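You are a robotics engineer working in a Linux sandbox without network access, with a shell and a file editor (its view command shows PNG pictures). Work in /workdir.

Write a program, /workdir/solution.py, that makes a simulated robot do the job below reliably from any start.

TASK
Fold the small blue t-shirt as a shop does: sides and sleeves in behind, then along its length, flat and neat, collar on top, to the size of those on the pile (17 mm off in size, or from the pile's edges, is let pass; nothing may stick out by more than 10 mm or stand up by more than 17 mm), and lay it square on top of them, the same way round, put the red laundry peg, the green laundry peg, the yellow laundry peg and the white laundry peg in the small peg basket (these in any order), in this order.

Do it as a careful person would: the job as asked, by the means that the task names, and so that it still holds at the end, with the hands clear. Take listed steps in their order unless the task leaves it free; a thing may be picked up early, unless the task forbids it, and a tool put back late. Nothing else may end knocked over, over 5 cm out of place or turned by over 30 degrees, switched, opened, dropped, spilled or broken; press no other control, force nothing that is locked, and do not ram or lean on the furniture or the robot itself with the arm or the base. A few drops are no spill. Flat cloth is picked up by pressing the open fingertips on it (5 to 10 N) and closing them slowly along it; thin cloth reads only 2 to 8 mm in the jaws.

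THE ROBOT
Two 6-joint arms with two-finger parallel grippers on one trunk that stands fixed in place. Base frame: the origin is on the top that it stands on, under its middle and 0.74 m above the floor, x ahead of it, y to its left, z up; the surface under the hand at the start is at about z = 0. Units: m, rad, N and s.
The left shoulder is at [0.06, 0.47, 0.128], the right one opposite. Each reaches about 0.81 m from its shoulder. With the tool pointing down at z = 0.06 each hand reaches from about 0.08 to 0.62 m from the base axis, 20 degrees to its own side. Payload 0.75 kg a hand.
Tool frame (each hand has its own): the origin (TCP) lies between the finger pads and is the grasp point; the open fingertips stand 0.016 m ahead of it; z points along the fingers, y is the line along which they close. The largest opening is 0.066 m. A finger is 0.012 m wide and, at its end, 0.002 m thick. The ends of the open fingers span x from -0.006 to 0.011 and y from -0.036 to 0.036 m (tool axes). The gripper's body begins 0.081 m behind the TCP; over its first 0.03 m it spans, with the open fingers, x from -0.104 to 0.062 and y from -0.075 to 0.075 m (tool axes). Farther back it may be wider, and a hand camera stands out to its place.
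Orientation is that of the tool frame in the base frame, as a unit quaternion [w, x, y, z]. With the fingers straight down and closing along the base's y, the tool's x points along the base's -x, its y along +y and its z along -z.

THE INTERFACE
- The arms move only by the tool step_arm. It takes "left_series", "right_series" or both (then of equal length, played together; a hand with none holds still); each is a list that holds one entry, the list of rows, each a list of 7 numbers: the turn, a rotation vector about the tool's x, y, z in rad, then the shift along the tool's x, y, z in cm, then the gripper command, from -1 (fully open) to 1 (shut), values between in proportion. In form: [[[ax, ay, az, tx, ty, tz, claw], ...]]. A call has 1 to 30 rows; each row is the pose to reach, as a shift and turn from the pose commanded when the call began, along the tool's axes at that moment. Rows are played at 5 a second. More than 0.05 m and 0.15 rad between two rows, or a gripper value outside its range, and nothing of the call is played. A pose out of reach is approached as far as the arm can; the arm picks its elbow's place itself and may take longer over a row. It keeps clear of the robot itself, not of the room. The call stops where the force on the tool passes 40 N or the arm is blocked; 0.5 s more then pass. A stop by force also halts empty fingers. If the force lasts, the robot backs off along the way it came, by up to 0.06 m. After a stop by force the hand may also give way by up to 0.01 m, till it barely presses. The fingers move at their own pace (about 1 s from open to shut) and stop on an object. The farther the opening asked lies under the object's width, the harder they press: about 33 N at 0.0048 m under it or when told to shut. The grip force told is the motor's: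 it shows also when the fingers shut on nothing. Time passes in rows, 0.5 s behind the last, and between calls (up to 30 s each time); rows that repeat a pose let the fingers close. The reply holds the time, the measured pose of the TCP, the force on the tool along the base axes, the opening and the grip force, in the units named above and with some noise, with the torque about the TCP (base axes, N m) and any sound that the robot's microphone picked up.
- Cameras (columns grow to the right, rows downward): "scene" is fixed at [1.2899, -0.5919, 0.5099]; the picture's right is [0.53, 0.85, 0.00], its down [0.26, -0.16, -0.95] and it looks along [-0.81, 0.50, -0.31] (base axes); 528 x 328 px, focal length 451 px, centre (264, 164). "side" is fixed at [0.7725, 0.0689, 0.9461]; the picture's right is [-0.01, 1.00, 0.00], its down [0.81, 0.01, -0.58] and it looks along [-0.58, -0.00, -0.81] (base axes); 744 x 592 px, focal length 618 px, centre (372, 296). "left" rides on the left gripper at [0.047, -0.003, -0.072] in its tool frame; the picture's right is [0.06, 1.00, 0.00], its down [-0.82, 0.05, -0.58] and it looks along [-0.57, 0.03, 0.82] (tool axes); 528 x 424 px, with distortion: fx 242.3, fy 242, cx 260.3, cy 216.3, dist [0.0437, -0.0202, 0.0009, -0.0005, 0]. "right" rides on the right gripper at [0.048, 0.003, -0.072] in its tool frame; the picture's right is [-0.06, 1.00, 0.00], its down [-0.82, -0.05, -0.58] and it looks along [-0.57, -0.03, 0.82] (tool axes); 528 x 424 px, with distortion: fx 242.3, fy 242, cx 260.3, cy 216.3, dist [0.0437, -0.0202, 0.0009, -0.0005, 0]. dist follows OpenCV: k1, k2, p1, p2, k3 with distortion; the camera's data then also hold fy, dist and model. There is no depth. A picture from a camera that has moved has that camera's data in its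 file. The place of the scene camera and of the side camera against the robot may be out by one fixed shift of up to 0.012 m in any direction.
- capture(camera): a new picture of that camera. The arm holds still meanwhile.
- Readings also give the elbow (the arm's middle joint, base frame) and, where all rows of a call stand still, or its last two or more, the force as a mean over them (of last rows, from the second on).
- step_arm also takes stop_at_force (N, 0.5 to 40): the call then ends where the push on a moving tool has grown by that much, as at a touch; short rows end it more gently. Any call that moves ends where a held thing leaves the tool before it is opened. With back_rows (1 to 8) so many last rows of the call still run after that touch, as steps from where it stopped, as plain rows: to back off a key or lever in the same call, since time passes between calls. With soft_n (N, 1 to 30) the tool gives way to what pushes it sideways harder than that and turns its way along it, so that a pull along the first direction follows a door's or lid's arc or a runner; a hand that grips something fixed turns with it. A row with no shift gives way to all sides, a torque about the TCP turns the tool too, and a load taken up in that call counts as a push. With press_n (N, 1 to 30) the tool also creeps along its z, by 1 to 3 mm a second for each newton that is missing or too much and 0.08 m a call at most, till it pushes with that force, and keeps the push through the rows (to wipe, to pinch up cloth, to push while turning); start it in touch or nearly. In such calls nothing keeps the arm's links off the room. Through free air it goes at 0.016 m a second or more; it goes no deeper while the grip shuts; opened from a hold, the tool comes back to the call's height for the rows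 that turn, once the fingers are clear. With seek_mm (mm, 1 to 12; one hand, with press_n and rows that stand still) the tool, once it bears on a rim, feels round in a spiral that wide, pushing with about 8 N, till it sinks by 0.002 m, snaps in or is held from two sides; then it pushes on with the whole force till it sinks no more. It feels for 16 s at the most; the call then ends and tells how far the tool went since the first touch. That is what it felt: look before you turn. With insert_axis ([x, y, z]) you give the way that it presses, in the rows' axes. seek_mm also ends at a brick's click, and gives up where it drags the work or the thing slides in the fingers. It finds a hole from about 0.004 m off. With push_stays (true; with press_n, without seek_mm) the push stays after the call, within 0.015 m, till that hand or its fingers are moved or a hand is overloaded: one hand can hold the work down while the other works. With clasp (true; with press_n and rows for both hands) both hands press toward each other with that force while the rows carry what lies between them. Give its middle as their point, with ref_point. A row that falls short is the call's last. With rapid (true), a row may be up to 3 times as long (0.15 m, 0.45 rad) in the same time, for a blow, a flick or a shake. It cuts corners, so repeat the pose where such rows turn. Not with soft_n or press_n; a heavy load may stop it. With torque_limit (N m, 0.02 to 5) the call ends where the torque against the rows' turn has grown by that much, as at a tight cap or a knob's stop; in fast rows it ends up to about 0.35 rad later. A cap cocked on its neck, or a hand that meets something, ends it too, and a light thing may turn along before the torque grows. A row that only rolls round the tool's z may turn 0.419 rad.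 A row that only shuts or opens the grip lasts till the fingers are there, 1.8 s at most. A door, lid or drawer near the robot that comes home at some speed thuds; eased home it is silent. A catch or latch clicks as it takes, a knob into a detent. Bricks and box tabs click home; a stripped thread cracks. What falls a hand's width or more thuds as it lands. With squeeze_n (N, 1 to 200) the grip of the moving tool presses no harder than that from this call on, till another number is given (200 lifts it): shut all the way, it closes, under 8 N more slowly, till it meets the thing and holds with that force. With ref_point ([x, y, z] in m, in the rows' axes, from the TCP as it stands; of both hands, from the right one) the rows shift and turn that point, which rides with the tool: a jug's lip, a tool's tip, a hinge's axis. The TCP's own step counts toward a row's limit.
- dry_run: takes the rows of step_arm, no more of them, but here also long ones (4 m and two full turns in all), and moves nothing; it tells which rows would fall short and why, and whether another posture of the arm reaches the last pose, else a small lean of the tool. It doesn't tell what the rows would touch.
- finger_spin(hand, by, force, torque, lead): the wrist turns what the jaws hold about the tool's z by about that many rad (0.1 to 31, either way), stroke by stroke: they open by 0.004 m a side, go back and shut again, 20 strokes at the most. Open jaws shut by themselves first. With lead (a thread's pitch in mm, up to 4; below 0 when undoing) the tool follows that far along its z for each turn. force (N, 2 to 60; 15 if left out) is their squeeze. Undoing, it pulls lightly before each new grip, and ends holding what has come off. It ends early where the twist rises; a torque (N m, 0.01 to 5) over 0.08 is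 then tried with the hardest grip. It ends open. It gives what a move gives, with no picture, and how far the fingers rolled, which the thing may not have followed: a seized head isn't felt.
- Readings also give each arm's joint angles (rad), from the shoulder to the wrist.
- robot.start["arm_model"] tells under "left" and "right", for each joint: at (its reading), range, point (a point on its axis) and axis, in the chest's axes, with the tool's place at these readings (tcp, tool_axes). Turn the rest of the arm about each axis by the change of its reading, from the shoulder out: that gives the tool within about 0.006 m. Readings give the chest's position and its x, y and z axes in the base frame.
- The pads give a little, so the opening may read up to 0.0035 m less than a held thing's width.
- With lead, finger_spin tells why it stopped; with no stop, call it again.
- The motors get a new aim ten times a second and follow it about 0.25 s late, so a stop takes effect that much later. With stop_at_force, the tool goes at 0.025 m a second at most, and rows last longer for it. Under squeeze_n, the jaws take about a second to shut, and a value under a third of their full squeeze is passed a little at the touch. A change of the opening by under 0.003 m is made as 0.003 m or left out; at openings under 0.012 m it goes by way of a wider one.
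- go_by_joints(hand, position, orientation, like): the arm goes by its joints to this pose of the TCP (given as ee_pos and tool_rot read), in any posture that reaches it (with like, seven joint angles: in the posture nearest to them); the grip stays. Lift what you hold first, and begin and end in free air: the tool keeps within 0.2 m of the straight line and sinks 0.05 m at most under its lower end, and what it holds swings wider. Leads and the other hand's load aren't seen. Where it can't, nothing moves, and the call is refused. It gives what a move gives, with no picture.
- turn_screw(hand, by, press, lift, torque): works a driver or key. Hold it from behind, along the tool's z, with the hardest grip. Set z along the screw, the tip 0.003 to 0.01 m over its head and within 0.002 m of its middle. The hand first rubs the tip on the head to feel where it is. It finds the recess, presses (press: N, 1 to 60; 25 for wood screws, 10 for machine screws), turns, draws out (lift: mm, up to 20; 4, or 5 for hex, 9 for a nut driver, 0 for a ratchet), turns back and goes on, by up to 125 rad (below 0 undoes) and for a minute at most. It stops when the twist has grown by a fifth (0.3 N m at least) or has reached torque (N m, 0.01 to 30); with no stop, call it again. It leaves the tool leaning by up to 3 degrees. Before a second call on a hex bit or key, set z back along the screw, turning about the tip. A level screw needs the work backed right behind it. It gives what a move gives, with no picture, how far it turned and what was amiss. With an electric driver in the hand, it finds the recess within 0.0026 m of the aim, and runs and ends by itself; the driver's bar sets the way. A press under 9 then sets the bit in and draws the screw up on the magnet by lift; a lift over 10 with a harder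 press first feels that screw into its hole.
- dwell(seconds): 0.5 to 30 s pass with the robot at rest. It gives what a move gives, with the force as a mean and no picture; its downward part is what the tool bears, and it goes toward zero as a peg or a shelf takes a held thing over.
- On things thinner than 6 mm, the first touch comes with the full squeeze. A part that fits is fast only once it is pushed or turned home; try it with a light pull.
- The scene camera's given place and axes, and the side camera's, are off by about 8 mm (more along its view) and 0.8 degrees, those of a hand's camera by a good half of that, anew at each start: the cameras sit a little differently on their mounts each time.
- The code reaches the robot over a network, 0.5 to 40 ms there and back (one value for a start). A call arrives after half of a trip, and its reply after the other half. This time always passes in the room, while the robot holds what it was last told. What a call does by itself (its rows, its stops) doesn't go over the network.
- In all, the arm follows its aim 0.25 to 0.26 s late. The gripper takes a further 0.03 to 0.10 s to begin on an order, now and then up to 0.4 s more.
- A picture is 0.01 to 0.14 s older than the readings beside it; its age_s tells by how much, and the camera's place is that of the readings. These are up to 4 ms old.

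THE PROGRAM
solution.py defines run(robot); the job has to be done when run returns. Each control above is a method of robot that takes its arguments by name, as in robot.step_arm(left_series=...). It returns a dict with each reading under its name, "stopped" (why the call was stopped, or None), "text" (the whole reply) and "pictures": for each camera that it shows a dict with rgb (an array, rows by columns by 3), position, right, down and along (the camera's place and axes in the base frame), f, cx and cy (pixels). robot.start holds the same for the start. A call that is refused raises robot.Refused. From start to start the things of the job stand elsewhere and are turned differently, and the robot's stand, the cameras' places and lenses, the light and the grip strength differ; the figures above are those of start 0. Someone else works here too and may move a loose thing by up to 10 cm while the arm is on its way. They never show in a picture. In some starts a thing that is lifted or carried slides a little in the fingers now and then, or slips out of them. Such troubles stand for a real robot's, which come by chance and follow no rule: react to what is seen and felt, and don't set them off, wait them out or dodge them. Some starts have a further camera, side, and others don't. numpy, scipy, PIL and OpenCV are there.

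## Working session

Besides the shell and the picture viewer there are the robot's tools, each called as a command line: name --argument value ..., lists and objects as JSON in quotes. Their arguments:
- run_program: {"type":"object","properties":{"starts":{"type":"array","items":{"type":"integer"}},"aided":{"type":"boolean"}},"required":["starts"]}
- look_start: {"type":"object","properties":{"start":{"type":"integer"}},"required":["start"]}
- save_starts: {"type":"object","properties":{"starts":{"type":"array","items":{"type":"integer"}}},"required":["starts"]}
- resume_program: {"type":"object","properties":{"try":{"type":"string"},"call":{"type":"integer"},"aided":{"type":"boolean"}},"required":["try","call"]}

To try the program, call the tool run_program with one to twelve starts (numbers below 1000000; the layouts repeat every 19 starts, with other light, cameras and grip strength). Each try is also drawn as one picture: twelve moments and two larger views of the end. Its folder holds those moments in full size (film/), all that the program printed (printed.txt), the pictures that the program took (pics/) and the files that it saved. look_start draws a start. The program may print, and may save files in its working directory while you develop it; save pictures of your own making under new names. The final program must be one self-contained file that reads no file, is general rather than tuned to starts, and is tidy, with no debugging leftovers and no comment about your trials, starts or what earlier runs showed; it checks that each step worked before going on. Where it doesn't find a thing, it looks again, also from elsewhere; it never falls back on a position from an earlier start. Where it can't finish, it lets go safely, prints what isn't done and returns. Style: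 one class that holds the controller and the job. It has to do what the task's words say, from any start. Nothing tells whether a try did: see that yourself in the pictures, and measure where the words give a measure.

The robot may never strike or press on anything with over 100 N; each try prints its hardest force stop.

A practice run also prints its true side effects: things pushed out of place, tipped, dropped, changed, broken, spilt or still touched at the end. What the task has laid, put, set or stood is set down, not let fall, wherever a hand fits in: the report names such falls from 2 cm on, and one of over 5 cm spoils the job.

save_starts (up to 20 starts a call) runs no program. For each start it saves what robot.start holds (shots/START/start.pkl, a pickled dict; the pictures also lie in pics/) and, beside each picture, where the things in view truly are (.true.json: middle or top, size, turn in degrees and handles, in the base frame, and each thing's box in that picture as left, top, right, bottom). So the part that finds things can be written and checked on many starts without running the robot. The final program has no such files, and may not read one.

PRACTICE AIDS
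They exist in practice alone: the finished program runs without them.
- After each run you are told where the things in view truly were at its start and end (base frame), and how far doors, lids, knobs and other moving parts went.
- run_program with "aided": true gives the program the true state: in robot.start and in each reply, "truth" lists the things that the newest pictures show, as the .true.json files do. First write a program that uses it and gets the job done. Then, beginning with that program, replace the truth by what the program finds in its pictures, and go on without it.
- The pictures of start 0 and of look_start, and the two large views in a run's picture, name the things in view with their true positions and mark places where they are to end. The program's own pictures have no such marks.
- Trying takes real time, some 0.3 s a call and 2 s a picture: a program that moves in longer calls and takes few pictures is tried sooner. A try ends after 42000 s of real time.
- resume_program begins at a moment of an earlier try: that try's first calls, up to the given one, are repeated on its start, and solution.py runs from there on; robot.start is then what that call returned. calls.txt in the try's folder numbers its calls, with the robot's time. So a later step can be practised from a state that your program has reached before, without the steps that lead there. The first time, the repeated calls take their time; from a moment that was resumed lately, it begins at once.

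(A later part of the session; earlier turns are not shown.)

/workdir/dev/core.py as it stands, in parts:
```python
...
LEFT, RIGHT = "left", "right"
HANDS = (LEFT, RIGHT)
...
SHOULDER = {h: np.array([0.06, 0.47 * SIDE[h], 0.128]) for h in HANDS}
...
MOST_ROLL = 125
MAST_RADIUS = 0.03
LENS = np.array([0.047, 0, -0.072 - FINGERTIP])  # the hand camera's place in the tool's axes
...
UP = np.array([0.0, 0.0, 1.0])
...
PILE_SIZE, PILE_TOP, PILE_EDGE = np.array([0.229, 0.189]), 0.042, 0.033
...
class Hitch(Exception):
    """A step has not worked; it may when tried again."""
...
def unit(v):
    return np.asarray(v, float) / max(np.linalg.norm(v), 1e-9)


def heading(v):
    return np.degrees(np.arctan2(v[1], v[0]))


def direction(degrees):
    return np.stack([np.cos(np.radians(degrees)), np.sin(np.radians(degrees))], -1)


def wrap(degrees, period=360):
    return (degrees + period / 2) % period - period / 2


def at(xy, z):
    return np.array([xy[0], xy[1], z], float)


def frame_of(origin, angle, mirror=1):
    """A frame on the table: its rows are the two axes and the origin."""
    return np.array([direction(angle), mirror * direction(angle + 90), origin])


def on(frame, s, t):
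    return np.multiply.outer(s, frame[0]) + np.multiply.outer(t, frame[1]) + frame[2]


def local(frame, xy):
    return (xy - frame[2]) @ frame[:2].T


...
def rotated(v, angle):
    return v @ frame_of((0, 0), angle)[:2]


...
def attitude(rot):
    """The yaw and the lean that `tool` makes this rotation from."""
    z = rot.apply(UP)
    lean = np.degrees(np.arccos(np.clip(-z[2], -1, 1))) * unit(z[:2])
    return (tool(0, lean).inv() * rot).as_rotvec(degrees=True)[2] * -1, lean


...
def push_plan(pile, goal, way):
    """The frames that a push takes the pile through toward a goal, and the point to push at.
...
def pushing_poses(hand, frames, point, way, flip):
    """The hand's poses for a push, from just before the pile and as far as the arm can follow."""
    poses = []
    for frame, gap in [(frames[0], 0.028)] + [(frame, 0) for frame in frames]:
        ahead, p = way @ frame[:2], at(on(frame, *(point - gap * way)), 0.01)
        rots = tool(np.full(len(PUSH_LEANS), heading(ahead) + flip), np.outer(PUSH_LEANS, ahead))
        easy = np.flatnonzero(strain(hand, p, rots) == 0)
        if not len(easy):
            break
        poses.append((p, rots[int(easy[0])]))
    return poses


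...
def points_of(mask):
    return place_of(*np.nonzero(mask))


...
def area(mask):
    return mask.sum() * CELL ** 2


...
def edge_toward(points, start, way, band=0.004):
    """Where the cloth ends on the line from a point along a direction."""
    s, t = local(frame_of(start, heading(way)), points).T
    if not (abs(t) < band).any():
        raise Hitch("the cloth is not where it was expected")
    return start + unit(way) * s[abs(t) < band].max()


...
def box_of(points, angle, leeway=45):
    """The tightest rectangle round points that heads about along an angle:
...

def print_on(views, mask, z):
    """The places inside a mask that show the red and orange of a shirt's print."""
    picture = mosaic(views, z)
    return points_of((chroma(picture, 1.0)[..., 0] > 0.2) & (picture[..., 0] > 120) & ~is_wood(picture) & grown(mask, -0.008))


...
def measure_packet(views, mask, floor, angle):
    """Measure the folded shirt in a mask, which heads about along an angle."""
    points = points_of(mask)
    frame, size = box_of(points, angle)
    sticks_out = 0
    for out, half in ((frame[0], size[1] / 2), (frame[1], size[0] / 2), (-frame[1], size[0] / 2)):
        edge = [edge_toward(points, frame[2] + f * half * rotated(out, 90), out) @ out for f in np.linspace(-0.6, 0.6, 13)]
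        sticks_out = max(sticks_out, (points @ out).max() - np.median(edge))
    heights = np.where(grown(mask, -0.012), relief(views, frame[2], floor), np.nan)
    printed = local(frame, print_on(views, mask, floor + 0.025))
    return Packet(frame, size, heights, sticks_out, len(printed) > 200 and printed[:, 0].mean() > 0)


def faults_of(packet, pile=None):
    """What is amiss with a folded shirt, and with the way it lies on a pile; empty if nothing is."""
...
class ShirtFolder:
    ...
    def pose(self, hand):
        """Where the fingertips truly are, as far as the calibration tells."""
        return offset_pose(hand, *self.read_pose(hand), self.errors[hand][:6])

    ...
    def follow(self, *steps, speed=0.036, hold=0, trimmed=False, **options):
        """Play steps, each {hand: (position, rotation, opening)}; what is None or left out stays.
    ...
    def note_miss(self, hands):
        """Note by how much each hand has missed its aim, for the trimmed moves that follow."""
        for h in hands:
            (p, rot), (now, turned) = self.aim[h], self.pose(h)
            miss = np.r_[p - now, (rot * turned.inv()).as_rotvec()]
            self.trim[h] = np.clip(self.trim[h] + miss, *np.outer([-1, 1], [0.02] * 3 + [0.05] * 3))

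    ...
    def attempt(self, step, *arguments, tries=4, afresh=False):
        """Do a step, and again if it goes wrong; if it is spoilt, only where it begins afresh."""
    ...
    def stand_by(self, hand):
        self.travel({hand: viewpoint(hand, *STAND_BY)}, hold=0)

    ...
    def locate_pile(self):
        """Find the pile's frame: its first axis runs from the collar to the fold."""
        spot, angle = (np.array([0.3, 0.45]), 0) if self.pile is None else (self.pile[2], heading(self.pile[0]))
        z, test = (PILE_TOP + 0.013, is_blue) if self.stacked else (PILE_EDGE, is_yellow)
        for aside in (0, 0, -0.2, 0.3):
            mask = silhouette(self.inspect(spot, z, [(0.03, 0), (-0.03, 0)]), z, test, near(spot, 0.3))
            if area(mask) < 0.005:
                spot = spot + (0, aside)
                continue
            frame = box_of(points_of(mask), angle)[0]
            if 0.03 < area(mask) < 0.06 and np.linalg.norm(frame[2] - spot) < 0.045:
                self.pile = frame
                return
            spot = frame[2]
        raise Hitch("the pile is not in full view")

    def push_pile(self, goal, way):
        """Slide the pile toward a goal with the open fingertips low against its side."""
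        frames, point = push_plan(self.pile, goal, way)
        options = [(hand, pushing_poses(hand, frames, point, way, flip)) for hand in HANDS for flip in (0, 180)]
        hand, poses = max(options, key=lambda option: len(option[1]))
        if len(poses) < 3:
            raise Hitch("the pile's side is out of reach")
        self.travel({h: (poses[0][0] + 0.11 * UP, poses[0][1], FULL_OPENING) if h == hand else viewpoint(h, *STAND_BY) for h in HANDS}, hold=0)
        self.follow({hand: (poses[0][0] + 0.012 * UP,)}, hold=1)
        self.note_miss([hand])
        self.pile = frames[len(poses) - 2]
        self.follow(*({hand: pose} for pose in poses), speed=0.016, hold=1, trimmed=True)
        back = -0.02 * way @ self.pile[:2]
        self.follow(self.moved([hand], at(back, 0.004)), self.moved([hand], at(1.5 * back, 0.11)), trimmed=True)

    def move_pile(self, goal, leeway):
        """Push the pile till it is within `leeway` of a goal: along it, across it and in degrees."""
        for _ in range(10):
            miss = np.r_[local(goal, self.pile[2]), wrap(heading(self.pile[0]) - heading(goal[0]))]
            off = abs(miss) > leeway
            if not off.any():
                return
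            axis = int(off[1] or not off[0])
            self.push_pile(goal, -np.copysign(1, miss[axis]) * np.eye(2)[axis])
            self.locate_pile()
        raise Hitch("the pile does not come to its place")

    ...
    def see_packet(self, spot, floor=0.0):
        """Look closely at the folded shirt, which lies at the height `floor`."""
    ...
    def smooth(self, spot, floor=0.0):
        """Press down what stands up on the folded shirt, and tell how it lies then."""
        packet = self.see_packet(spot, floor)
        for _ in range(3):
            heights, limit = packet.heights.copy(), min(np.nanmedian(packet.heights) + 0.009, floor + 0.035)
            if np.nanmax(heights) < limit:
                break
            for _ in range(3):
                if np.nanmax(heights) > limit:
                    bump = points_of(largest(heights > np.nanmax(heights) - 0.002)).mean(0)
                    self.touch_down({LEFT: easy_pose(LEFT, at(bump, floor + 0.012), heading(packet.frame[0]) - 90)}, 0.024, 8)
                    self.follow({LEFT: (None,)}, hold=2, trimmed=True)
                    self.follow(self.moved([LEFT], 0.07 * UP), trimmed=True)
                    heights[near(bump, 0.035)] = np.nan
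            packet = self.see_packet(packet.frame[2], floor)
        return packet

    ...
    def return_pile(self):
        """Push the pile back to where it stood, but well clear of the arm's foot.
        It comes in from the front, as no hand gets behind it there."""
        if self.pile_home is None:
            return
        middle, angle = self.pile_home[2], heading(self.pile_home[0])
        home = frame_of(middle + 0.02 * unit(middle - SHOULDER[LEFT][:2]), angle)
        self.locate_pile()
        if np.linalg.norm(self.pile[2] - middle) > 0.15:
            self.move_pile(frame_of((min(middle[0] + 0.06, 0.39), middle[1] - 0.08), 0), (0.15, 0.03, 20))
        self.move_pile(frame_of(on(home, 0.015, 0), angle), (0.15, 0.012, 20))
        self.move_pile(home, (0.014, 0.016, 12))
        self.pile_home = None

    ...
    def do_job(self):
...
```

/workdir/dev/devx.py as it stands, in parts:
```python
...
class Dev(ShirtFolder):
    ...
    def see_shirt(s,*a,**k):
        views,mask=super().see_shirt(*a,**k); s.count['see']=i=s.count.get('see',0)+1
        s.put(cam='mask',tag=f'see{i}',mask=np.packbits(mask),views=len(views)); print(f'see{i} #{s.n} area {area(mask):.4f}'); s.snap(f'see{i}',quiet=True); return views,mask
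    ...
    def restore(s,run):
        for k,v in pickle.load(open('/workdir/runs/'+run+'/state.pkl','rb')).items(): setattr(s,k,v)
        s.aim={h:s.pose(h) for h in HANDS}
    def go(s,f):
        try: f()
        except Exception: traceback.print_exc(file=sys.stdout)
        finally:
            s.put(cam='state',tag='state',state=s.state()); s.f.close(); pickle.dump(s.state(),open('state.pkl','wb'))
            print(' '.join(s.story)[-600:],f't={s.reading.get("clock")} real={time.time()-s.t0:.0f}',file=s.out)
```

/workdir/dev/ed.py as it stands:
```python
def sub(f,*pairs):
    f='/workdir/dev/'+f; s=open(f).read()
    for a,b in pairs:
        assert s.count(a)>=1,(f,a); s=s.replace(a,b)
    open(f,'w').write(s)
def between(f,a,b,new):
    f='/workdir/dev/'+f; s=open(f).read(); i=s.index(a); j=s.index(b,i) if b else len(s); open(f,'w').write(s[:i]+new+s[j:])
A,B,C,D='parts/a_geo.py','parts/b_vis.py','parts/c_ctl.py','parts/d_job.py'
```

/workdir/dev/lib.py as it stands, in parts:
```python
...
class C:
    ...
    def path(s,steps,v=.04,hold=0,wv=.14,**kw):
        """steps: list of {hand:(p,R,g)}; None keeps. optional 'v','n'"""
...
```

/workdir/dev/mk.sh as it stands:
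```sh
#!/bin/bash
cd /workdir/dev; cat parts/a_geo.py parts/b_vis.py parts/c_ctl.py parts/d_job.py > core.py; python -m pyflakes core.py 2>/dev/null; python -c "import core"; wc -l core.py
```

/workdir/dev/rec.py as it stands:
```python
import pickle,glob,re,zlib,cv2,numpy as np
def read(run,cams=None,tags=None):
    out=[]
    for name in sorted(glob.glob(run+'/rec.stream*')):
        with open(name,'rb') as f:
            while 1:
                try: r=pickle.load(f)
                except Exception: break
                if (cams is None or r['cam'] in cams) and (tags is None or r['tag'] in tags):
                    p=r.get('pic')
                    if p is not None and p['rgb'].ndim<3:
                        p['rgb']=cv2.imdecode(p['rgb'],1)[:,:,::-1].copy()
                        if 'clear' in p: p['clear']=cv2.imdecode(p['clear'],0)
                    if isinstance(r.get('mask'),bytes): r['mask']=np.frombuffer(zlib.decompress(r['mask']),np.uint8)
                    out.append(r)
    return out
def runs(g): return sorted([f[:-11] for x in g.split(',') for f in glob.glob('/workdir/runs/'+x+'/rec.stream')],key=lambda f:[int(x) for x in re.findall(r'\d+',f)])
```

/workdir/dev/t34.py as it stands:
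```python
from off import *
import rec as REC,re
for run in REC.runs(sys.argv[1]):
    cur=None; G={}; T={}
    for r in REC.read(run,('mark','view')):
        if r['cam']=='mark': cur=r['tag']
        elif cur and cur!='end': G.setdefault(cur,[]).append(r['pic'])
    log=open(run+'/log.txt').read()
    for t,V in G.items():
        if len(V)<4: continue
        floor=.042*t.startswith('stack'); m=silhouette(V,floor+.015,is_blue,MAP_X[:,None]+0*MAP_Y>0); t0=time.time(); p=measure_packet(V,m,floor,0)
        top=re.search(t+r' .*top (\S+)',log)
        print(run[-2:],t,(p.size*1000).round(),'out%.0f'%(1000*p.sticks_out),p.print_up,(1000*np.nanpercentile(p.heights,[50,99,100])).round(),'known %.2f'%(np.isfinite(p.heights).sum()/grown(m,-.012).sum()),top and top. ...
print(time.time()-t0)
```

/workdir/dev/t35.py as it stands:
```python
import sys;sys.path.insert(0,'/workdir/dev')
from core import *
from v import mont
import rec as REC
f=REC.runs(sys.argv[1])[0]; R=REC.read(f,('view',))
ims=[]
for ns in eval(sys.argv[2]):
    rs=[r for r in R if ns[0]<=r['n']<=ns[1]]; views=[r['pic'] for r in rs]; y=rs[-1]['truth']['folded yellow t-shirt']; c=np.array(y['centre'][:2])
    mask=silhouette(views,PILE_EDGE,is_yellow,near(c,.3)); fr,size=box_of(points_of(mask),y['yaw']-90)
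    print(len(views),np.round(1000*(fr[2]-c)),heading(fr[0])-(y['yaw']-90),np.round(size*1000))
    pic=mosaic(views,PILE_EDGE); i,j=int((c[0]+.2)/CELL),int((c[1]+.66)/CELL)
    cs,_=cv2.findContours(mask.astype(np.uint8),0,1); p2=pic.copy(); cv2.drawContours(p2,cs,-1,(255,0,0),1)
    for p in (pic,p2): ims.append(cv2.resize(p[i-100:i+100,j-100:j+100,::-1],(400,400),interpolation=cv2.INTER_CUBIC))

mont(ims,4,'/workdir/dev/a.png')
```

View /workdir/dev/a.png

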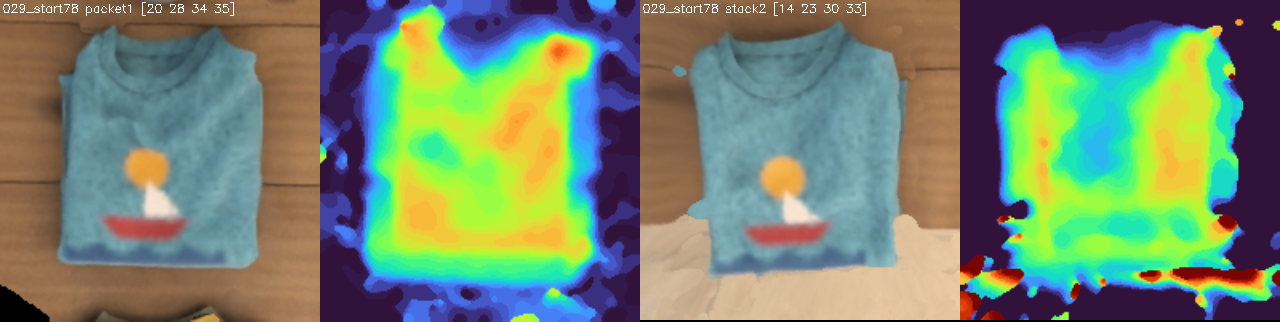

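```bash
cd /workdir/dev && python - <<'E'
from ed import *
sub(B,('def print_on(views, mask, z):','''def rectangle_of(points, angle):
    """Like `box_of`, for something nearly square: it heads along the line midway between its sides."""
    frame, size = box_of(points, angle)
    along = np.linspace(-0.3, 0.4, 15) * size[0]
    sides = [[edge_toward(points, on(frame, s, 0), out) for s in along] for out in (frame[1], -frame[1])]
    slope = np.polyfit(*local(frame, np.mean(sides, 0)).T, 1)[0]
    return box_of(points, heading(frame[0]) + np.degrees(slope), 0)


def print_on(views, mask, z):'''),
('''    frame, size = box_of(points, angle)
    sticks_out = 0''','''    frame, size = rectangle_of(points, angle)
    sticks_out = 0'''))
sub(D,('''            frame = box_of(points_of(mask), angle)[0]
            if 0.03 < area(mask) < 0.06 and np.linalg.norm(frame[2] - spot) < 0.045:
                self.pile = frame
                return
            spot = frame[2]''','''            middle = box_of(points_of(mask), angle)[0][2]
            if 0.03 < area(mask) < 0.06 and np.linalg.norm(middle - spot) < 0.045:
                self.pile = rectangle_of(points_of(mask), angle)[0]
                return
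            spot = middle'''))
E
bash mk.sh; sed -i 's/fr,size=box_of/fr,size=rectangle_of/' t35.py; cd ..; python dev/t35.py 027_start78 "[(50,54),(58,63),(68,74),(78,83),(88,94),(99,105)]"; cd dev; sed -i "s/print(run\[-2:\],t,/print(run[-6:],t,round(heading(p.frame[0]),1),(p.frame[2]*1000).round(),/" t34.py; python t34.py '02[789]_start78'; tail -2 ../runs/029_start78/calls.txt; cat fake2.py | head -70
```

```text
1588 core.py
2 [-3. -3.] 0.7661803525742918 [214. 182.]
2 [-4. -2.] 0.4305690828890558 [215. 182.]
2 [-5. -3.] 0.42865514431630825 [214. 181.]
2 [-6. -4.] 0.3335228999935853 [215. 181.]
2 [-7. -4.] 0.332104275385416 [214. 181.]
2 [-8. -5.] 0.22591401095086905 [214. 182.]
tart78 packet1 -0.7 [178.   0.] [226. 188.] out4 True [28. 34. 36.] known 0.99 0.039 
tart78 packet2 -0.7 [178.   0.] [226. 189.] out4 True [28. 34. 38.] known 0.99 0.039 
tart78 stack3 7.9 [429.   3.] [225. 200.] out5 True [64. 76. 78.] known 1.00 0.079 
tart78 packet1 -0.7 [178.   0.] [226. 189.] out4 True [28. 34. 38.] known 1.00 0.039 
tart78 stack2 9.3 [427.   1.] [224. 196.] out5 True [68. 80. 81.] known 1.00 0.08 
tart78 stack3 4.7 [437.   4.] [219. 202.] out11 True [66. 80. 81.] known 1.00 0.08 something sticks out, something stands up
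tart78 packet1 -0.8 [178.   0.] [226. 189.] out4 True [28. 34. 36.] known 1.00 0.039 
tart78 stack2 0.9 [442.   5.] [228. 199.] out6 True [64. 75. 75.] known 1.00 0.077 
1.246699333190918
405 533.2 s capture
406 533.3 s capture
import sys,pickle; sys.path.insert(0,'/workdir/dev')
from fake import *
rng=np.random.default_rng(3)
class F(ShirtFolder):
    def __init__(s,front,pile):
        super().__init__(Robot()); s.friction={h:np.zeros(6)+1e-9 for h in HANDS}; s.sag={h:np.zeros(6) for h in HANDS}; s.log=[]; s.front=front; s.pile=pile; s.middle_y=0; s.worst=0
        s.travel({h:viewpoint(h,*STAND_BY) for h in HANDS})
    def look(s,h): return None
    def locate_pile(s): s.robot.tag='loc'; s.inspect(s.pile[2],.033,[(.03,0),(-.03,0)])
    def push_pile(s,g,w):
        s.robot.tag='push'; old=s.pile; super().push_pile(g,w); d=np.linalg.norm(s.pile[2]-old[2])
        s.pile=frame_of(s.pile[2]+rng.normal(size=2)*(.002+.05*d),heading(s.pile[0])+rng.normal()*(1+12*d)); s.worst=max(s.worst,s.pile[2][0]-s.front)
        s.log.append(f"{'L' if s.aim[LEFT][0][2]<.2 else 'R'}{np.round(s.pile[2]*100).astype(int).tolist()}{heading(s.pile[0]):.0f}".replace(' ',''))
    def turn_strip(s): return frame_of((np.clip(s.front-.455,.054,.075),0),0)
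    def check_grip(s,*h): s.ends=s.aim[LEFT][0][0]
    def see_packet(s,spot,floor=0):
        s.robot.tag='insp'; s.inspect(spot,floor+.02); s.robot.tag='lay'; return Packet(s.pile if floor else frame_of((s.ends0+.062,0),0),np.array([.229,.19]),np.zeros(3),0,True)
bad=0
for n,front,pile in pickle.load(open('piles.pkl','rb'))[:19]:
    c=F(front,pile)
    try:
        c.robot.tag='len'; c.fold_length(); c.ends0=c.ends+.008*(front>.48); c.stack_shirt(c.see_packet(np.array([.18,0]))); c.log.append('*'); c.return_pile()
    except Exception as e: print(n,'FAIL',repr(e),traceback.extract_tb(e.__traceback__)[-1].lineno)
    print(n,'%.2f'%front,np.round(pile[2]*100).astype(int),'%.0f'%heading(pile[0]),*c.log,'miss',np.round(1000*local(pile,c.pile[2])),'|',*[f'{k[0][:6]}.{k[1]}.{k[2]} {v}'.replace(', ',',').replace('.0,',',') for k,v in c.robot.worst.items() if v>.005])
```

```bash
cd /workdir && cat > solution.py <<'E'
import sys; sys.path.insert(0,'/workdir/dev')
from devx import *
class X(Dev):
    def calibrate(s): pass
    def make_room(s): pass
    def fold_and_stack(s):
        faults = faults_of(s.smooth(s.pile[2], PILE_TOP), s.pile); print('FAULTS',faults); s.stacked=True
def run(robot):
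    c=X(robot); c.restore('029_start78'); c.collar=direction(180); c.pile_home=frame_of((.304,.540),-29.5); c.basket_home=np.array([.125,-.21])
    def job():
        c.do_job(); c.see_packet(c.pile[2],PILE_TOP); c.stand_by(LEFT)
    c.go(job)
E
```

```text
(no output)
```

resume_program --try "029_start78" --call 406 --aided true

```text
start 78: the program ran to its end; ended at 857 s after 267 calls; force stops 0; side effects: ww pile was pushed out of place; picture: runs/030_start78/film.png
truly, at the start (base frame, m): small blue t-shirt middle [0.247, 0.202, 0.033], its own corners (two of the hem, then the upper outer ends) [[0.261, 0.137, 0.002], [0.271, 0.169, 0.001], [0.209, 0.266, 0.001], [0.294, 0.133, 0.001]], the middle of its top edge [0.225, 0.15, 0.03], 21% lying open; red laundry peg middle [0.335, -0.279, 0.008], turned -86.0 degrees; small peg basket top [0.127, -0.208, 0.006], turned -119.0 degrees; green laundry peg middle [0.438, -0.296, 0.008], turned 90.0 degrees; yellow laundry peg middle [0.416, -0.207, 0.008], turned 164.0 degrees; white laundry peg middle [0.352, -0.095, 0.008], turned 177.0 degrees; folded yellow t-shirt middle [0.307, 0.543, 0.031], turned 60.0 degrees; folded cream t-shirt middle [0.298, 0.54, 0.01], turned 57.0 degrees; small peg basket middle [0.127, -0.208, 0.027], turned 61.0 degrees
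truly, at the end (base frame, m): small blue t-shirt middle [0.333, 0.538, 0.053], its own corners (two of the hem, then the upper outer ends) [[0.24, 0.541, 0.048], [0.291, 0.625, 0.051], [0.351, 0.621, 0.051], [0.311, 0.604, 0.063]], the middle of its top edge [0.226, 0.578, 0.043], 29% lying open; red laundry peg middle [0.099, -0.208, 0.014], turned -91.0 degrees; small peg basket top [0.136, -0.209, 0.006], turned -105.0 degrees; green laundry peg middle [0.12, -0.21, 0.014], turned 91.0 degrees; yellow laundry peg middle [0.145, -0.213, 0.014], turned -88.0 degrees; white laundry peg middle [0.173, -0.216, 0.014], turned 91.0 degrees; folded yellow t-shirt middle [0.326, 0.541, 0.031], turned 61.0 degrees; folded cream t-shirt middle [0.346, 0.524, 0.01], turned 63.0 degrees; small peg basket middle [0.136, -0.209, 0.027], turned 75.0 degrees
make_roo smooth return_p stow_peg t=857.4 real=979
```

```bash
cd /workdir && grep -v '^#[0-9]* \(go_b\|step\)' runs/030_start78/log.txt | grep -v 'pick_peg\|set_peg\|SNAP' | cut -c1-200 | tail -62; grep -h '>> push\|<< pile' runs/026_start78/log.txt | tail -9
```

```text
>> calibrate1 t=534.8 real=1 #2 ()
>> make_room1 t=534.8 real=1 #2 ()
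>> smooth1 t=534.8 real=2 #3 ([443,5] 0.042)
>> see_packet1 t=534.8 real=2 #3 ([443,5] 0.042)
ONPILE stack1 [[109,-90],[106,86],[-96,85],[-97,-97]] neck [-107,-14] top 0.077 yellow [0.451, 0.012, 0.031] 93.0 cream ('[-11,-4]', 0.0)
<< see_packet1 Pframe[442,6]@1.2 [227,199] heights[57,64,70,75,75] out6 True
>> see_packet2 t=564.6 real=246 #35 ([442,6] 0.042)
ONPILE stack2 [[110,-91],[107,86],[-95,86],[-97,-97]] neck [-104,-16] top 0.076 yellow [0.451, 0.012, 0.031] 93.0 cream ('[-11,-4]', 0.0)
<< see_packet2 Pframe[443,5]@1.1 [226,200] heights[56,63,69,72,74] out6 True
>> see_packet3 t=596.2 real=455 #67 ([443,5] 0.042)
ONPILE stack3 [[111,-91],[107,87],[-95,86],[-96,-97]] neck [-104,-16] top 0.076 yellow [0.451, 0.012, 0.031] 93.0 cream ('[-11,-4]', 0.0)
<< see_packet3 Pframe[443,5]@0.8 [227,201] heights[57,63,69,70,72] out5 True
>> see_packet4 t=623.3 real=608 #95 ([443,5] 0.042)
ONPILE stack4 [[111,-91],[108,85],[-91,93],[-96,-97]] neck [-104,-15] top 0.073 yellow [0.451, 0.012, 0.031] 93.0 cream ('[-11,-4]', 0.0)
<< see_packet4 Pframe[443,5]@0.8 [227,201] heights[57,64,69,70,72] out5 True
<< smooth1 Pframe[443,5]@0.8 [227,201] heights[57,64,69,70,72] out5 True
FAULTS 
>> return_pile1 t=631.4 real=623 #107 ()
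>> locate_pile1 t=631.4 real=623 #107 ()
<< pile frame[443,5]@0.7 ('[451,12,31]', 3.0)
>> push_pile1 t=635.8 real=626 #112 (frame[364,460]@0.0 [0,1000])
>> locate_pile2 t=644.7 real=676 #116 ()
<< pile frame[436,158]@-5.0 ('[443,164,31]', -4.0)
>> push_pile2 t=650.4 real=682 #121 (frame[364,460]@0.0 [0,1000])
>> locate_pile3 t=657.6 real=700 #125 ()
<< pile frame[437,202]@-7.9 ('[444,209,31]', -6.0)
>> push_pile3 t=663.2 real=705 #130 (frame[364,460]@0.0 [0,1000])
>> locate_pile4 t=669.9 real=717 #134 ()
<< pile frame[439,223]@-10.7 ('[446,229,31]', -9.0)
>> push_pile4 t=675.7 real=723 #139 (frame[364,460]@0.0 [0,1000])
>> locate_pile5 t=683.7 real=782 #143 ()
<< pile frame[446,380]@-4.0 ('[451,387,31]', -2.0)
>> push_pile5 t=687.5 real=786 #148 (frame[364,460]@0.0 [0,1000])
>> locate_pile6 t=694.4 real=807 #152 ()
<< pile frame[446,456]@-4.4 ('[450,462,31]', -3.0)
>> push_pile6 t=698.2 real=810 #157 (frame[336,538]@-29.5 [0,1000])
>> locate_pile7 t=704.8 real=827 #161 ()
<< pile frame[451,490]@-17.7 ('[456,496,31]', -16.0)
>> push_pile7 t=708.7 real=830 #166 (frame[336,538]@-29.5 [0,-1000])
>> locate_pile8 t=717.8 real=847 #171 ()
<< pile frame[443,469]@-26.5 ('[448,475,31]', -25.0)
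>> push_pile8 t=724.0 real=852 #177 (frame[323,546]@-29.5 [-1000,0])
>> locate_pile9 t=733.2 real=880 #182 ()
<< pile frame[321,537]@-30.3 ('[326,541,31]', -29.0)
>> move_basket1 t=738.8 real=885 #189 ([125,-210])
>> stow_pegs1 t=760.5 real=901 #206 ()
>> locate_pegs1 t=760.5 real=901 #206 ((red green yellow white))
<< locate_pegs1 {red:([273,-472] 90.319) green:([239,-474] 91.147) yellow:([308,-471] 90.073) white:([347,-470] 87.496)}
>> see_packet5 t=844.7 real=967 #254 ([321,537] 0.042)
ONPILE stack5 [[105,88],[-93,92],[-96,-99],[112,-89]] neck [-105,-16] top 0.073 yellow [0.326, 0.541, 0.031] 61.0 cream ('[26,-5]', 2.0)
<< see_packet5 Pframe[321,537]@-30.4 [225,200] heights[57,63,69,72,72] out6 True
>> push_pile8 t=593.3 real=851 #218 (frame[364,460]@0.0 [0,1000])
<< pile frame[381,377]@-4.0 ('[396,386,31]', -5.0)
>> push_pile9 t=605.0 real=902 #227 (frame[364,460]@0.0 [0,1000])
<< pile frame[381,454]@-3.0 ('[395,463,31]', -5.0)
>> push_pile10 t=615.6 real=939 #236 (frame[325,527]@-30.5 [0,1000])
<< pile frame[384,491]@-15.8 ('[400,497,31]', -18.0)
>> push_pile11 t=626.0 real=969 #245 (frame[304,540]@-30.5 [-1000,0])
<< pile frame[288,530]@-29.5 ('[304,533,31]', -31.0)
>> push_pile12 t=640.6 real=1063 #256 (frame[304,540]@-30.5 [0,1000])
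```

View /workdir/runs/030_start78/film.png

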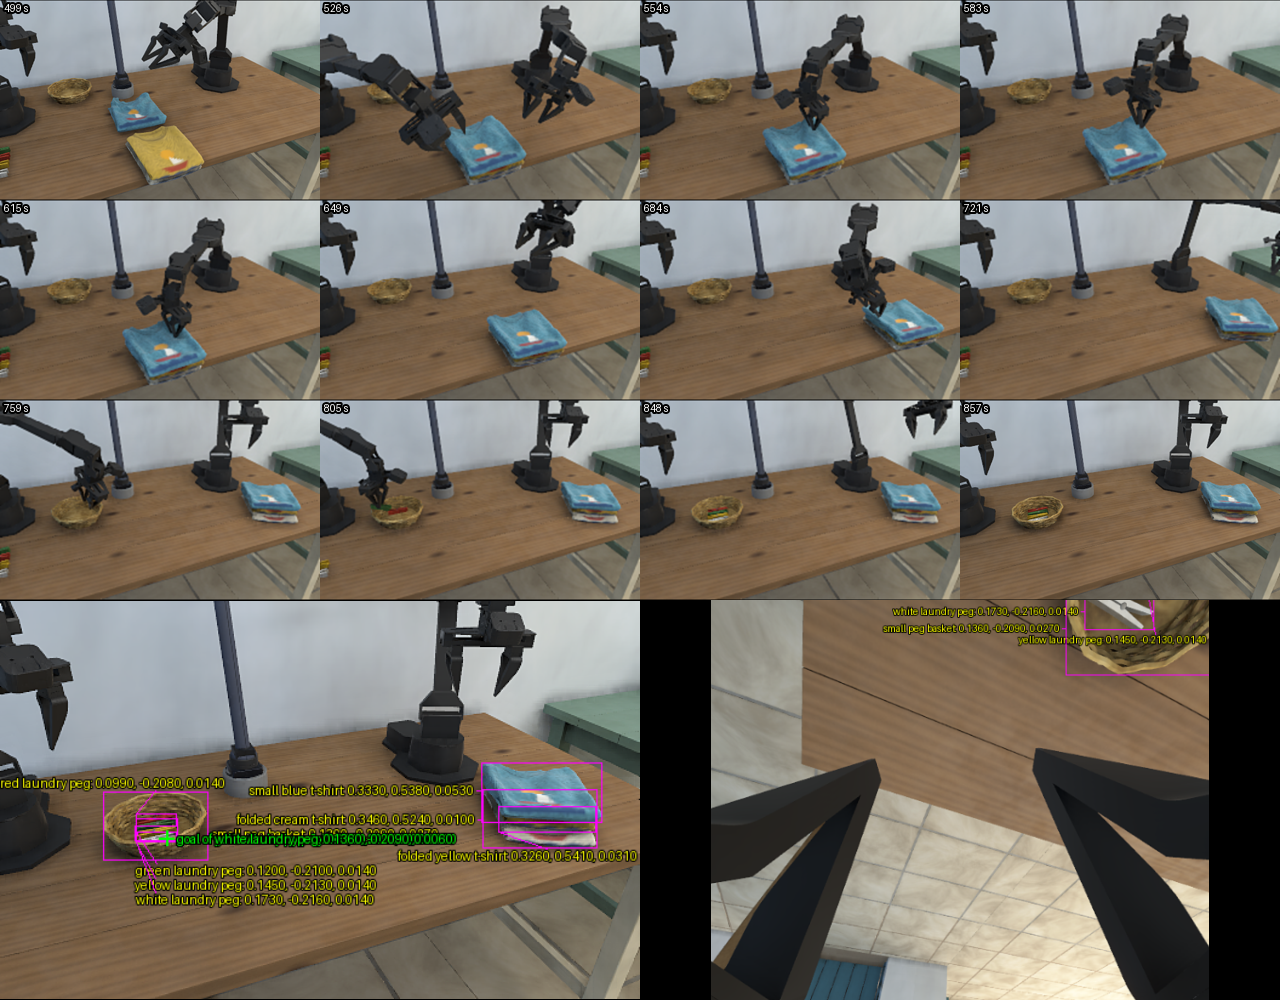

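```bash
cd /workdir && sed -n '/>> push_pile1 /,/>> move_basket1/p' runs/030_start78/log.txt | grep -v 'rapid\|locate_pile' | cut -c1-150; python - <<'E'
import sys; sys.path.insert(0,'dev')
from core import *
import rec as REC
R=REC.read('runs/030_start78',('view',))
last=None
for r in R:
    y,c=r['truth'].get('folded yellow t-shirt'),r['truth'].get('folded cream t-shirt')
    if y and c:
        k=(tuple(y['centre'][:2]),y['yaw'],tuple(c['centre'][:2]),c['yaw'])
        if k!=last: print(r['n'],k,np.round(1000*local(frame_of(y['centre'][:2],y['yaw']-90),np.array(c['centre'][:2]))))
        last=k
print(y,c)
fr,pt=push_plan(frame_of((.443,.469),-26.5),frame_of((.323,.546),-29.5),np.array([-1.,0]))
for flip in (0,180):
  for p,r in pushing_poses(LEFT,fr,pt,np.array([-1.,0]),flip): print(flip,p.round(3),attitude(r))
E
```

```text
>> push_pile1 t=635.8 real=626 #112 (frame[364,460]@0.0 [0,1000])
#114 step t 639.6 r1    | r [464,-121,22] e[-4,1,0] F[0.2,0.4,4.4] w63.7 
#115 step t 643.4 r38    | r [430,64,5] e[5,-2,-5] F[-14.3,-16.2,0.9] w63.7 
#116 step t 644.7 r9    | r [428,37,102] e[2,1,-18] F[-1.3,-0.6,-6.2] w63.7 
<< pile frame[436,158]@-5.0 ('[443,164,31]', -4.0)
>> push_pile2 t=650.4 real=682 #121 (frame[364,460]@0.0 [0,1000])
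#123 step t 654.1 r1    | r [450,28,18] e[-1,0,-4] F[3.9,3.7,5.0] w63.7 
#124 step t 656.3 r13    | r [451,108,8] e[3,-2,-2] F[-5.6,-7.2,3.6] w63.7 
#125 step t 657.6 r2    | r [448,78,107] e[2,-3,-13] F[-0.7,-0.4,-7.2] w63.7 
<< pile frame[437,202]@-7.9 ('[444,209,31]', -6.0)
>> push_pile3 t=663.2 real=705 #130 (frame[364,460]@0.0 [0,1000])
#132 step t 666.9 r1    | r [446,71,16] e[-2,-1,-6] F[4.1,3.9,3.8] w63.7 
#133 step t 668.6 r8    | r [451,128,9] e[0,1,-1] F[-11.2,-14.0,4.2] w63.7 
#134 step t 669.9 r2    | r [448,101,103] e[1,3,-17] F[-1.2,-0.1,-6.7] w63.7 
<< pile frame[439,223]@-10.7 ('[446,229,31]', -9.0)
>> push_pile4 t=675.7 real=723 #139 (frame[364,460]@0.0 [0,1000])
#141 step t 678.7 r1    | l [443,88,23] e[-3,-3,1] F[4.3,-4.7,5.0] w65.5 
#142 step t 682.4 r50    | l [446,286,4] e[0,2,-6] F[12.7,-11.0,0.4] w65.5 
#143 step t 683.7 r7    | l [448,257,109] e[2,3,-11] F[-1.7,2.4,-7.2] w65.5 
<< pile frame[446,380]@-4.0 ('[451,387,31]', -2.0)
>> push_pile5 t=687.5 real=786 #148 (frame[364,460]@0.0 [0,1000])
#150 step t 690.6 r1    | l [463,250,20] e[-3,-1,-2] F[3.6,-3.4,5.0] w65.5 
#151 step t 693.1 r14    | l [459,361,6] e[0,0,-4] F[12.9,-8.3,-2.9] w65.5 
#152 step t 694.4 r5    | l [457,329,110] e[-1,-1,-10] F[-2.6,1.7,-5.7] w65.5 
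<< pile frame[446,456]@-4.4 ('[450,462,31]', -3.0)
>> push_pile6 t=698.2 real=810 #157 (frame[336,538]@-29.5 [0,1000])
#159 step t 701.3 r1    | l [427,325,21] e[-5,-4,-1] F[3.6,-2.1,4.6] w65.5 
#160 step t 703.4 r11    | l [417,401,6] e[2,4,-4] F[10.2,-6.8,-4.2] w65.5 
#161 step t 704.8 r5    | l [410,374,116] e[3,6,-4] F[-1.6,2.0,-7.6] w65.5 
<< pile frame[451,490]@-17.7 ('[456,496,31]', -16.0)
>> push_pile7 t=708.7 real=830 #166 (frame[336,538]@-29.5 [0,-1000])
#169 step t 714.3 r1    | l [529,598,21] e[-3,0,-1] F[4.2,0.3,3.7] w65.5 
#170 step t 716.5 r9    | l [521,533,5] e[3,0,-5] F[15.8,5.8,-2.5] w65.5 
#171 step t 717.8 r6    | l [535,561,115] e[4,1,-5] F[-24.2,-9.1,-5.6] w65.5 
<< pile frame[443,469]@-26.5 ('[448,475,31]', -25.0)
>> push_pile8 t=724.0 real=852 #177 (frame[323,546]@-29.5 [-1000,0])
#180 step t 728.6 r1    | l [567,390,18] e[-3,-3,-4] F[5.4,-1.8,3.8] w65.5 
#181 step t 731.9 r21    | l [426,480,22] e[4,3,12] F[13.0,-2.0,14.1] w65.5 
#182 step t 733.2 r5    | l [450,466,115] e[2,5,-5] F[-2.8,0.7,-6.6] w65.5 
<< pile frame[321,537]@-30.3 ('[326,541,31]', -29.0)
#189 SNAP return_pile1 c[333,538,53] top0.073 open0.29 oc[[240,541,48],[291,625,51],[351,621,51],[311,604,63]] n[0.226,0.578,0.043]
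>> move_basket1 t=738.8 real=885 #189 ([125,-210])
6 ((0.451, 0.012), 93.0, (0.44, 0.007), 93.0) [-11.  -4.]
119 ((0.443, 0.164), 86.0, (0.433, 0.165), 87.0) [-10.   0.]
128 ((0.444, 0.209), 84.0, (0.435, 0.212), 84.0) [-9.  2.]
137 ((0.446, 0.229), 81.0, (0.436, 0.235), 81.0) [-11.   4.]
146 ((0.451, 0.387), 88.0, (0.441, 0.386), 88.0) [-10.  -1.]
155 ((0.45, 0.462), 87.0, (0.44, 0.462), 87.0) [-10.  -1.]
164 ((0.456, 0.496), 74.0, (0.447, 0.5), 74.0) [-10.   1.]
175 ((0.448, 0.475), 65.0, (0.44, 0.473), 65.0) [-6. -5.]
186 ((0.326, 0.541), 61.0, (0.346, 0.524), 63.0) [26. -5.]
{'name': 'folded yellow t-shirt', 'centre': [0.326, 0.541, 0.031], 'size': [0.189, 0.229, 0.021], 'yaw': 61.0, 'tilt': 0, 'foot_top_z': [0.021, 0.042]} {'name': 'folded cream t-shirt', 'centre': [0.346, 0.524, 0.01], 'size': [0.189, 0.229, 0.021], 'yaw': 63.0, 'tilt': 0, 'foot_top_z': [-0.002, 0.022]}
180 [0.57  0.393 0.01 ] (np.float64(-26.499999999999993), array([-12.52908106,   6.24676938]))
180 [0.545 0.405 0.01 ] (np.float64(-26.49999999999999), array([-19.68855596,   9.81635189]))
180 [0.52  0.419 0.01 ] (np.float64(-27.100000000000005), array([-26.70638414,  13.66634722]))
180 [0.495 0.433 0.01 ] (np.float64(-27.700000000000074), array([-26.56180877,  13.94526137]))
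180 [0.47  0.447 0.01 ] (np.float64(-28.299999999999994), array([-26.41432061,  14.22264627]))
180 [0.446 0.462 0.01 ] (np.float64(-28.900000000000002), array([-26.26393581,  14.4984715 ]))
180 [0.421 0.477 0.01 ] (np.float64(-29.500000000000018), array([-26.11067088,  14.7727068 ]))
```

```bash
cd /workdir/dev && python - <<'E'
from ed import *
sub(A,('ahead, p = way @ frame[:2], at(on(frame, *(point - gap * way)), 0.01)','ahead, p = way @ frame[:2], at(on(frame, *(point - gap * way)), 0.008)'),
('MAST_RADIUS = 0.03','MAST_RADIUS, FOOT_RADIUS = 0.03, 0.11'))
sub(D,('''        self.follow({hand: (poses[0][0] + 0.012 * UP,)}, hold=1)
        self.note_miss([hand])
        self.pile = frames[len(poses) - 2]
        self.follow(*({hand: pose} for pose in poses), speed=0.016, hold=1, trimmed=True)
''','''        self.follow({hand: (poses[0][0] + 0.012 * UP,)}, hold=1)
        for share in (0.2, 0.5):
            self.note_miss([hand])
            self.follow({hand: (poses[0][0] + share * (poses[1][0] - poses[0][0]),), "rows": 2}, hold=1, trimmed=True)
        if self.pose(hand)[0][2] > 0.014:
            raise Hitch("the fingertips are too high to push the whole pile")
        self.pile = frames[len(poses) - 2]
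        self.follow(*({hand: pose} for pose in poses[1:]), speed=0.016, hold=1, trimmed=True)
'''),
('''        """Push the pile back to where it stood, but well clear of the arm's foot.''','''        """Push the pile back to where it stood, but clear of the arm's foot.'''),
('''        home = frame_of(middle + 0.02 * unit(middle - SHOULDER[LEFT][:2]), angle)
''','''        foot = SHOULDER[LEFT][:2]
        room = np.linalg.norm(np.maximum(abs(local(self.pile_home, foot)) - PILE_SIZE / 2, 0)) - FOOT_RADIUS
        home = frame_of(middle + np.clip(0.025 - room, 0, 0.015) * unit(middle - foot), angle)
'''),
('self.move_pile(home, (0.014, 0.016, 12))','self.move_pile(home, (0.012, 0.016, 12))'),
('min(np.nanmedian(packet.heights) + 0.009, floor + 0.035)','min(np.nanmedian(packet.heights) + 0.011, floor + 0.034)'))
E
bash mk.sh; python fake2.py 2>&1 | cut -c1-260; cd ..; cat > solution.py <<'E'
import sys; sys.path.insert(0,'/workdir/dev')
from devx import *
def run(robot):
    c=Dev(robot); c.restore('029_start78'); c.collar=direction(180); c.pile_home=frame_of((.304,.540),-29.5); c.basket_home=np.array([.125,-.21])
    def job():
        c.attempt(c.clear_pile); c.attempt(c.return_pile); c.see_shirt()
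    c.go(job)
E
```

```text
1594 core.py
38 0.51 [31 52] 4 L[37,34]1 L[39,23]-0 L[43,23]-1 L[47,8]-1 L[45,0]-2 * R[41,16]-1 R[40,24]-0 L[38,41]-1 L[37,45]3 L[34,52]6 L[30,52]5 miss [-2. -1.] |
39 0.52 [32 43] 3 L[37,27]2 L[37,24]-1 L[44,24]1 L[44,7]0 L[44,1]1 * R[40,18]-1 R[39,23]1 L[38,34]1 L[34,44]4 L[31,43]2 miss [-5.  1.] |
40 0.51 [30 54] -30 L[31,36]-3 L[34,24]-5 L[43,24]-1 L[45,7]1 L[43,1]-0 * R[38,15]5 R[37,26]4 L[37,42]-2 L[36,47]-2 L[35,52]-16 L[32,54]-31 miss [15.  7.] |
41 0.51 [35 48] 11 L[41,33]2 L[44,23]1 L[44,8]-2 L[44,0]1 * R[40,19]4 R[40,23]2 L[38,39]-7 L[37,49]8 L[35,47]11 miss [-4. -2.] | push.l.span 0.006 push.l.pitchhi 0.041
43 0.51 [30 37] -0 L[34,25]-1 L[45,24]4 L[44,9]-3 L[44,-1]3 * R[40,15]-1 R[38,25]-2 L[37,30]-0 L[35,36]-3 L[31,37]-0 miss [11. -0.] |
44 0.52 [31 57] -26 L[31,41]0 L[34,25]0 L[44,23]-2 L[44,8]-1 L[44,0]1 * R[42,14]3 R[39,22]3 L[38,39]0 L[38,49]-0 L[38,55]-11 L[32,59]-27 miss [ 6. 20.] | push.l.span 0.006
45 0.51 [33 40] -2 L[36,24]2 L[44,24]-0 L[45,7]3 L[43,-1]-1 * R[38,16]3 R[39,27]5 L[39,32]-0 L[36,40]-5 L[33,40]0 miss [2. 0.] |
46 0.47 [30 39] -2 L[34,23]1 L[42,23]0 L[42,7]-2 L[42,-1]-0 * R[37,16]4 R[35,26]1 L[35,32]-1 L[33,39]-2 L[31,39]-1 miss [ 6. -5.] |
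47 0.52 [34 58] 14 L[41,41]-2 L[44,24]5 L[45,7]-2 L[44,1]-0 * R[41,18]-0 R[41,23]1 L[39,40]-3 L[40,50]0 L[36,58]15 L[34,58]16 miss [4. 2.] | push.l.span 0.011
48 0.52 [32 54] -20 L[34,38]2 L[39,23]2 L[45,24]-1 L[45,10]-1 L[44,0]3 * R[38,16]4 R[38,28]2 L[38,44]-4 L[37,54]-22 L[34,54]-19 miss [15.  9.] |
49 0.52 [30 46] 18 L[37,28]-2 L[38,23]-2 L[45,23]-3 L[44,8]-1 L[45,1]0 * R[40,16]-0 R[39,24]1 L[36,39]-1 L[33,46]15 miss [ 25. -12.] |
50 0.52 [32 52] -0 L[36,35]-3 L[39,23]7 L[45,23]1 L[45,6]3 L[44,-2]1 R[44,0]-1 * R[39,18]-3 L[38,35]0 L[38,44]2 L[36,53]1 L[33,52]-2 miss [ 9. -1.] | push.l.span 0.009
51 0.52 [36 50] 2 L[41,33]1 L[43,24]-1 L[44,6]-3 L[45,0]-1 * R[40,16]1 R[39,25]1 L[40,40]5 L[37,50]1 L[35,50]2 miss [-1.  3.] | push.l.span 0.006 push.l.pitchhi 0.042
52 0.52 [31 58] -6 L[35,43]4 L[41,27]-6 L[42,24]0 L[45,23]-1 L[43,9]0 L[44,-1]-0 * R[41,16]-2 R[41,25]1 L[38,42]2 L[38,50]3 L[36,59]-10 L[36,58]-6 L[32,59]-5 miss [5. 5.] | push.l.span 0.009
53 0.47 [30 40] -5 L[33,24]3 L[43,24]0 L[42,9]-3 L[41,0]-2 * R[37,16]1 L[35,33]-5 L[34,39]-7 L[31,40]-6 miss [ 7. -2.] | push.l.span 0.013
54 FAIL Hitch("the pile's side is out of reach") 1193
54 0.52 [31 40] -14 L[32,25]-0 L[44,24]-2 L[44,8]3 L[45,1]-0 * R[40,18]-1 R[40,24]-2 L[38,32]4 L[38,39]-14 L[30,40]-14 miss [-13.  -2.] | push.l.span 0.007
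55 0.52 [33 59] 20 L[39,44]-5 L[42,28]-4 L[43,24]-2 L[43,9]-0 L[44,0]-0 * R[40,17]1 R[40,25]2 L[40,43]2 L[38,51]0 L[36,59]22 L[33,59]21 miss [3. 5.] |
56 0.52 [26 32] -10 L[27,24]-1 L[43,23]1 L[46,7]0 L[44,0]-2 * R[40,16]2 R[38,23]-2 L[38,30]-9 L[27,31]-12 miss [14. -4.] | push.l.span 0.007
57 0.51 [31 53] 5 L[35,36]1 L[38,22]3 L[45,23]1 L[44,8]-4 L[45,0]3 * R[40,15]-0 R[39,23]-1 L[36,37]4 L[37,45]2 L[34,53]9 L[31,52]0 miss [ 3. -8.] | push.l.span 0.008
```

```bash
cd /workdir/dev && python - <<'E'
from ed import *
sub(D,('''        options = [(hand, pushing_poses(hand, frames, point, way, flip)) for hand in HANDS for flip in (0, 180)]
        hand, poses = max(options, key=lambda option: len(option[1]))
        if len(poses) < 3:
            raise Hitch("the pile's side is out of reach")
''','''        for aside in np.outer([0, -0.018, 0.018, -0.036, 0.036], rotated(way, 90)):
            options = [(hand, pushing_poses(hand, frames, point + aside, way, flip)) for hand in HANDS for flip in (0, 180)]
            hand, poses = max(options, key=lambda option: len(option[1]))
            if len(poses) > 2:
                break
        else:
            raise Hitch("the pile's side is out of reach")
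'''),
('''        self.move_pile(home, (0.012, 0.016, 12))
''','''        if local(home, self.pile[2])[0] > 0.012:
            with suppress(Hitch):
                self.move_pile(home, (0.012, 0.016, 12))
        self.move_pile(home, (0.024, 0.02, 15))
'''))
sub(D,('''        if local(home, self.pile[2])[0] > 0.012:
            with suppress(Hitch):
                self.move_pile(home, (0.012, 0.016, 12))
        self.move_pile(home, (0.024, 0.02, 15))
''','''        self.move_pile(home, (0.012, 0.016, 12), 2)
'''),
('''    def move_pile(self, goal, leeway):
        """Push the pile till it is within `leeway` of a goal: along it, across it and in degrees."""
        for _ in range(10):
            miss = np.r_[local(goal, self.pile[2]), wrap(heading(self.pile[0]) - heading(goal[0]))]
            off = abs(miss) > leeway
''','''    def move_pile(self, goal, leeway):
        """Push the pile till it is within `leeway` of a goal: along it, across it and in degrees."""
        for _ in range(12):
            miss = np.r_[local(goal, self.pile[2]), wrap(heading(self.pile[0]) - heading(goal[0]))]
            off = abs(miss) > leeway
'''),
('''        self.move_pile(home, (0.012, 0.016, 12), 2)
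''','''        self.move_pile(frame_of(on(home, -0.004, 0), angle), (0.016, 0.016, 12))
'''))
sub('fake2.py',('rng=np.random.default_rng(3)','rng=np.random.default_rng(int(sys.argv[1]))'),
("    print(n,'%.2f'%front","    if len(sys.argv)>2 or c.pile_home is not None: print(n,'%.2f'%front"))
E
bash mk.sh; for k in 1 2 3 4 5 6; do python fake2.py $k 2>&1 | cut -c1-260 & if (( k % 2 == 0 )); then wait; fi; done
```

```text
1597 core.py
```

resume_program --try "029_start78" --call 406 --aided true

```text
start 78: the program ran to its end; ended at 653 s after 95 calls; force stops 0; side effects: none; picture: runs/031_start78/film.png
truly, at the start (base frame, m): small blue t-shirt middle [0.247, 0.202, 0.033], its own corners (two of the hem, then the upper outer ends) [[0.261, 0.137, 0.002], [0.271, 0.169, 0.001], [0.209, 0.266, 0.001], [0.294, 0.133, 0.001]], the middle of its top edge [0.225, 0.15, 0.03], 21% lying open; red laundry peg middle [0.335, -0.279, 0.008], turned -86.0 degrees; small peg basket top [0.127, -0.208, 0.006], turned -119.0 degrees; green laundry peg middle [0.438, -0.296, 0.008], turned 90.0 degrees; yellow laundry peg middle [0.416, -0.207, 0.008], turned 164.0 degrees; white laundry peg middle [0.352, -0.095, 0.008], turned 177.0 degrees; folded yellow t-shirt middle [0.307, 0.543, 0.031], turned 60.0 degrees; folded cream t-shirt middle [0.298, 0.54, 0.01], turned 57.0 degrees; small peg basket middle [0.127, -0.208, 0.027], turned 61.0 degrees
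truly, at the end (base frame, m): small blue t-shirt middle [0.32, -0.164, 0.022], its own corners (two of the hem, then the upper outer ends) [[0.307, -0.096, 0.002], [0.324, -0.008, 0.006], [0.224, -0.168, 0.023], [0.313, -0.144, 0.002]], the middle of its top edge [0.292, -0.25, 0.001], 29% lying open; red laundry peg middle [0.287, -0.471, 0.008], turned 91.0 degrees; small peg basket top [-0.06, -0.222, 0.006], turned -105.0 degrees; green laundry peg middle [0.252, -0.474, 0.008], turned -88.0 degrees; yellow laundry peg middle [0.322, -0.47, 0.008], turned 90.0 degrees; white laundry peg middle [0.36, -0.468, 0.008], turned 88.0 degrees
clear_pi return_p t=653.2 real=365
```

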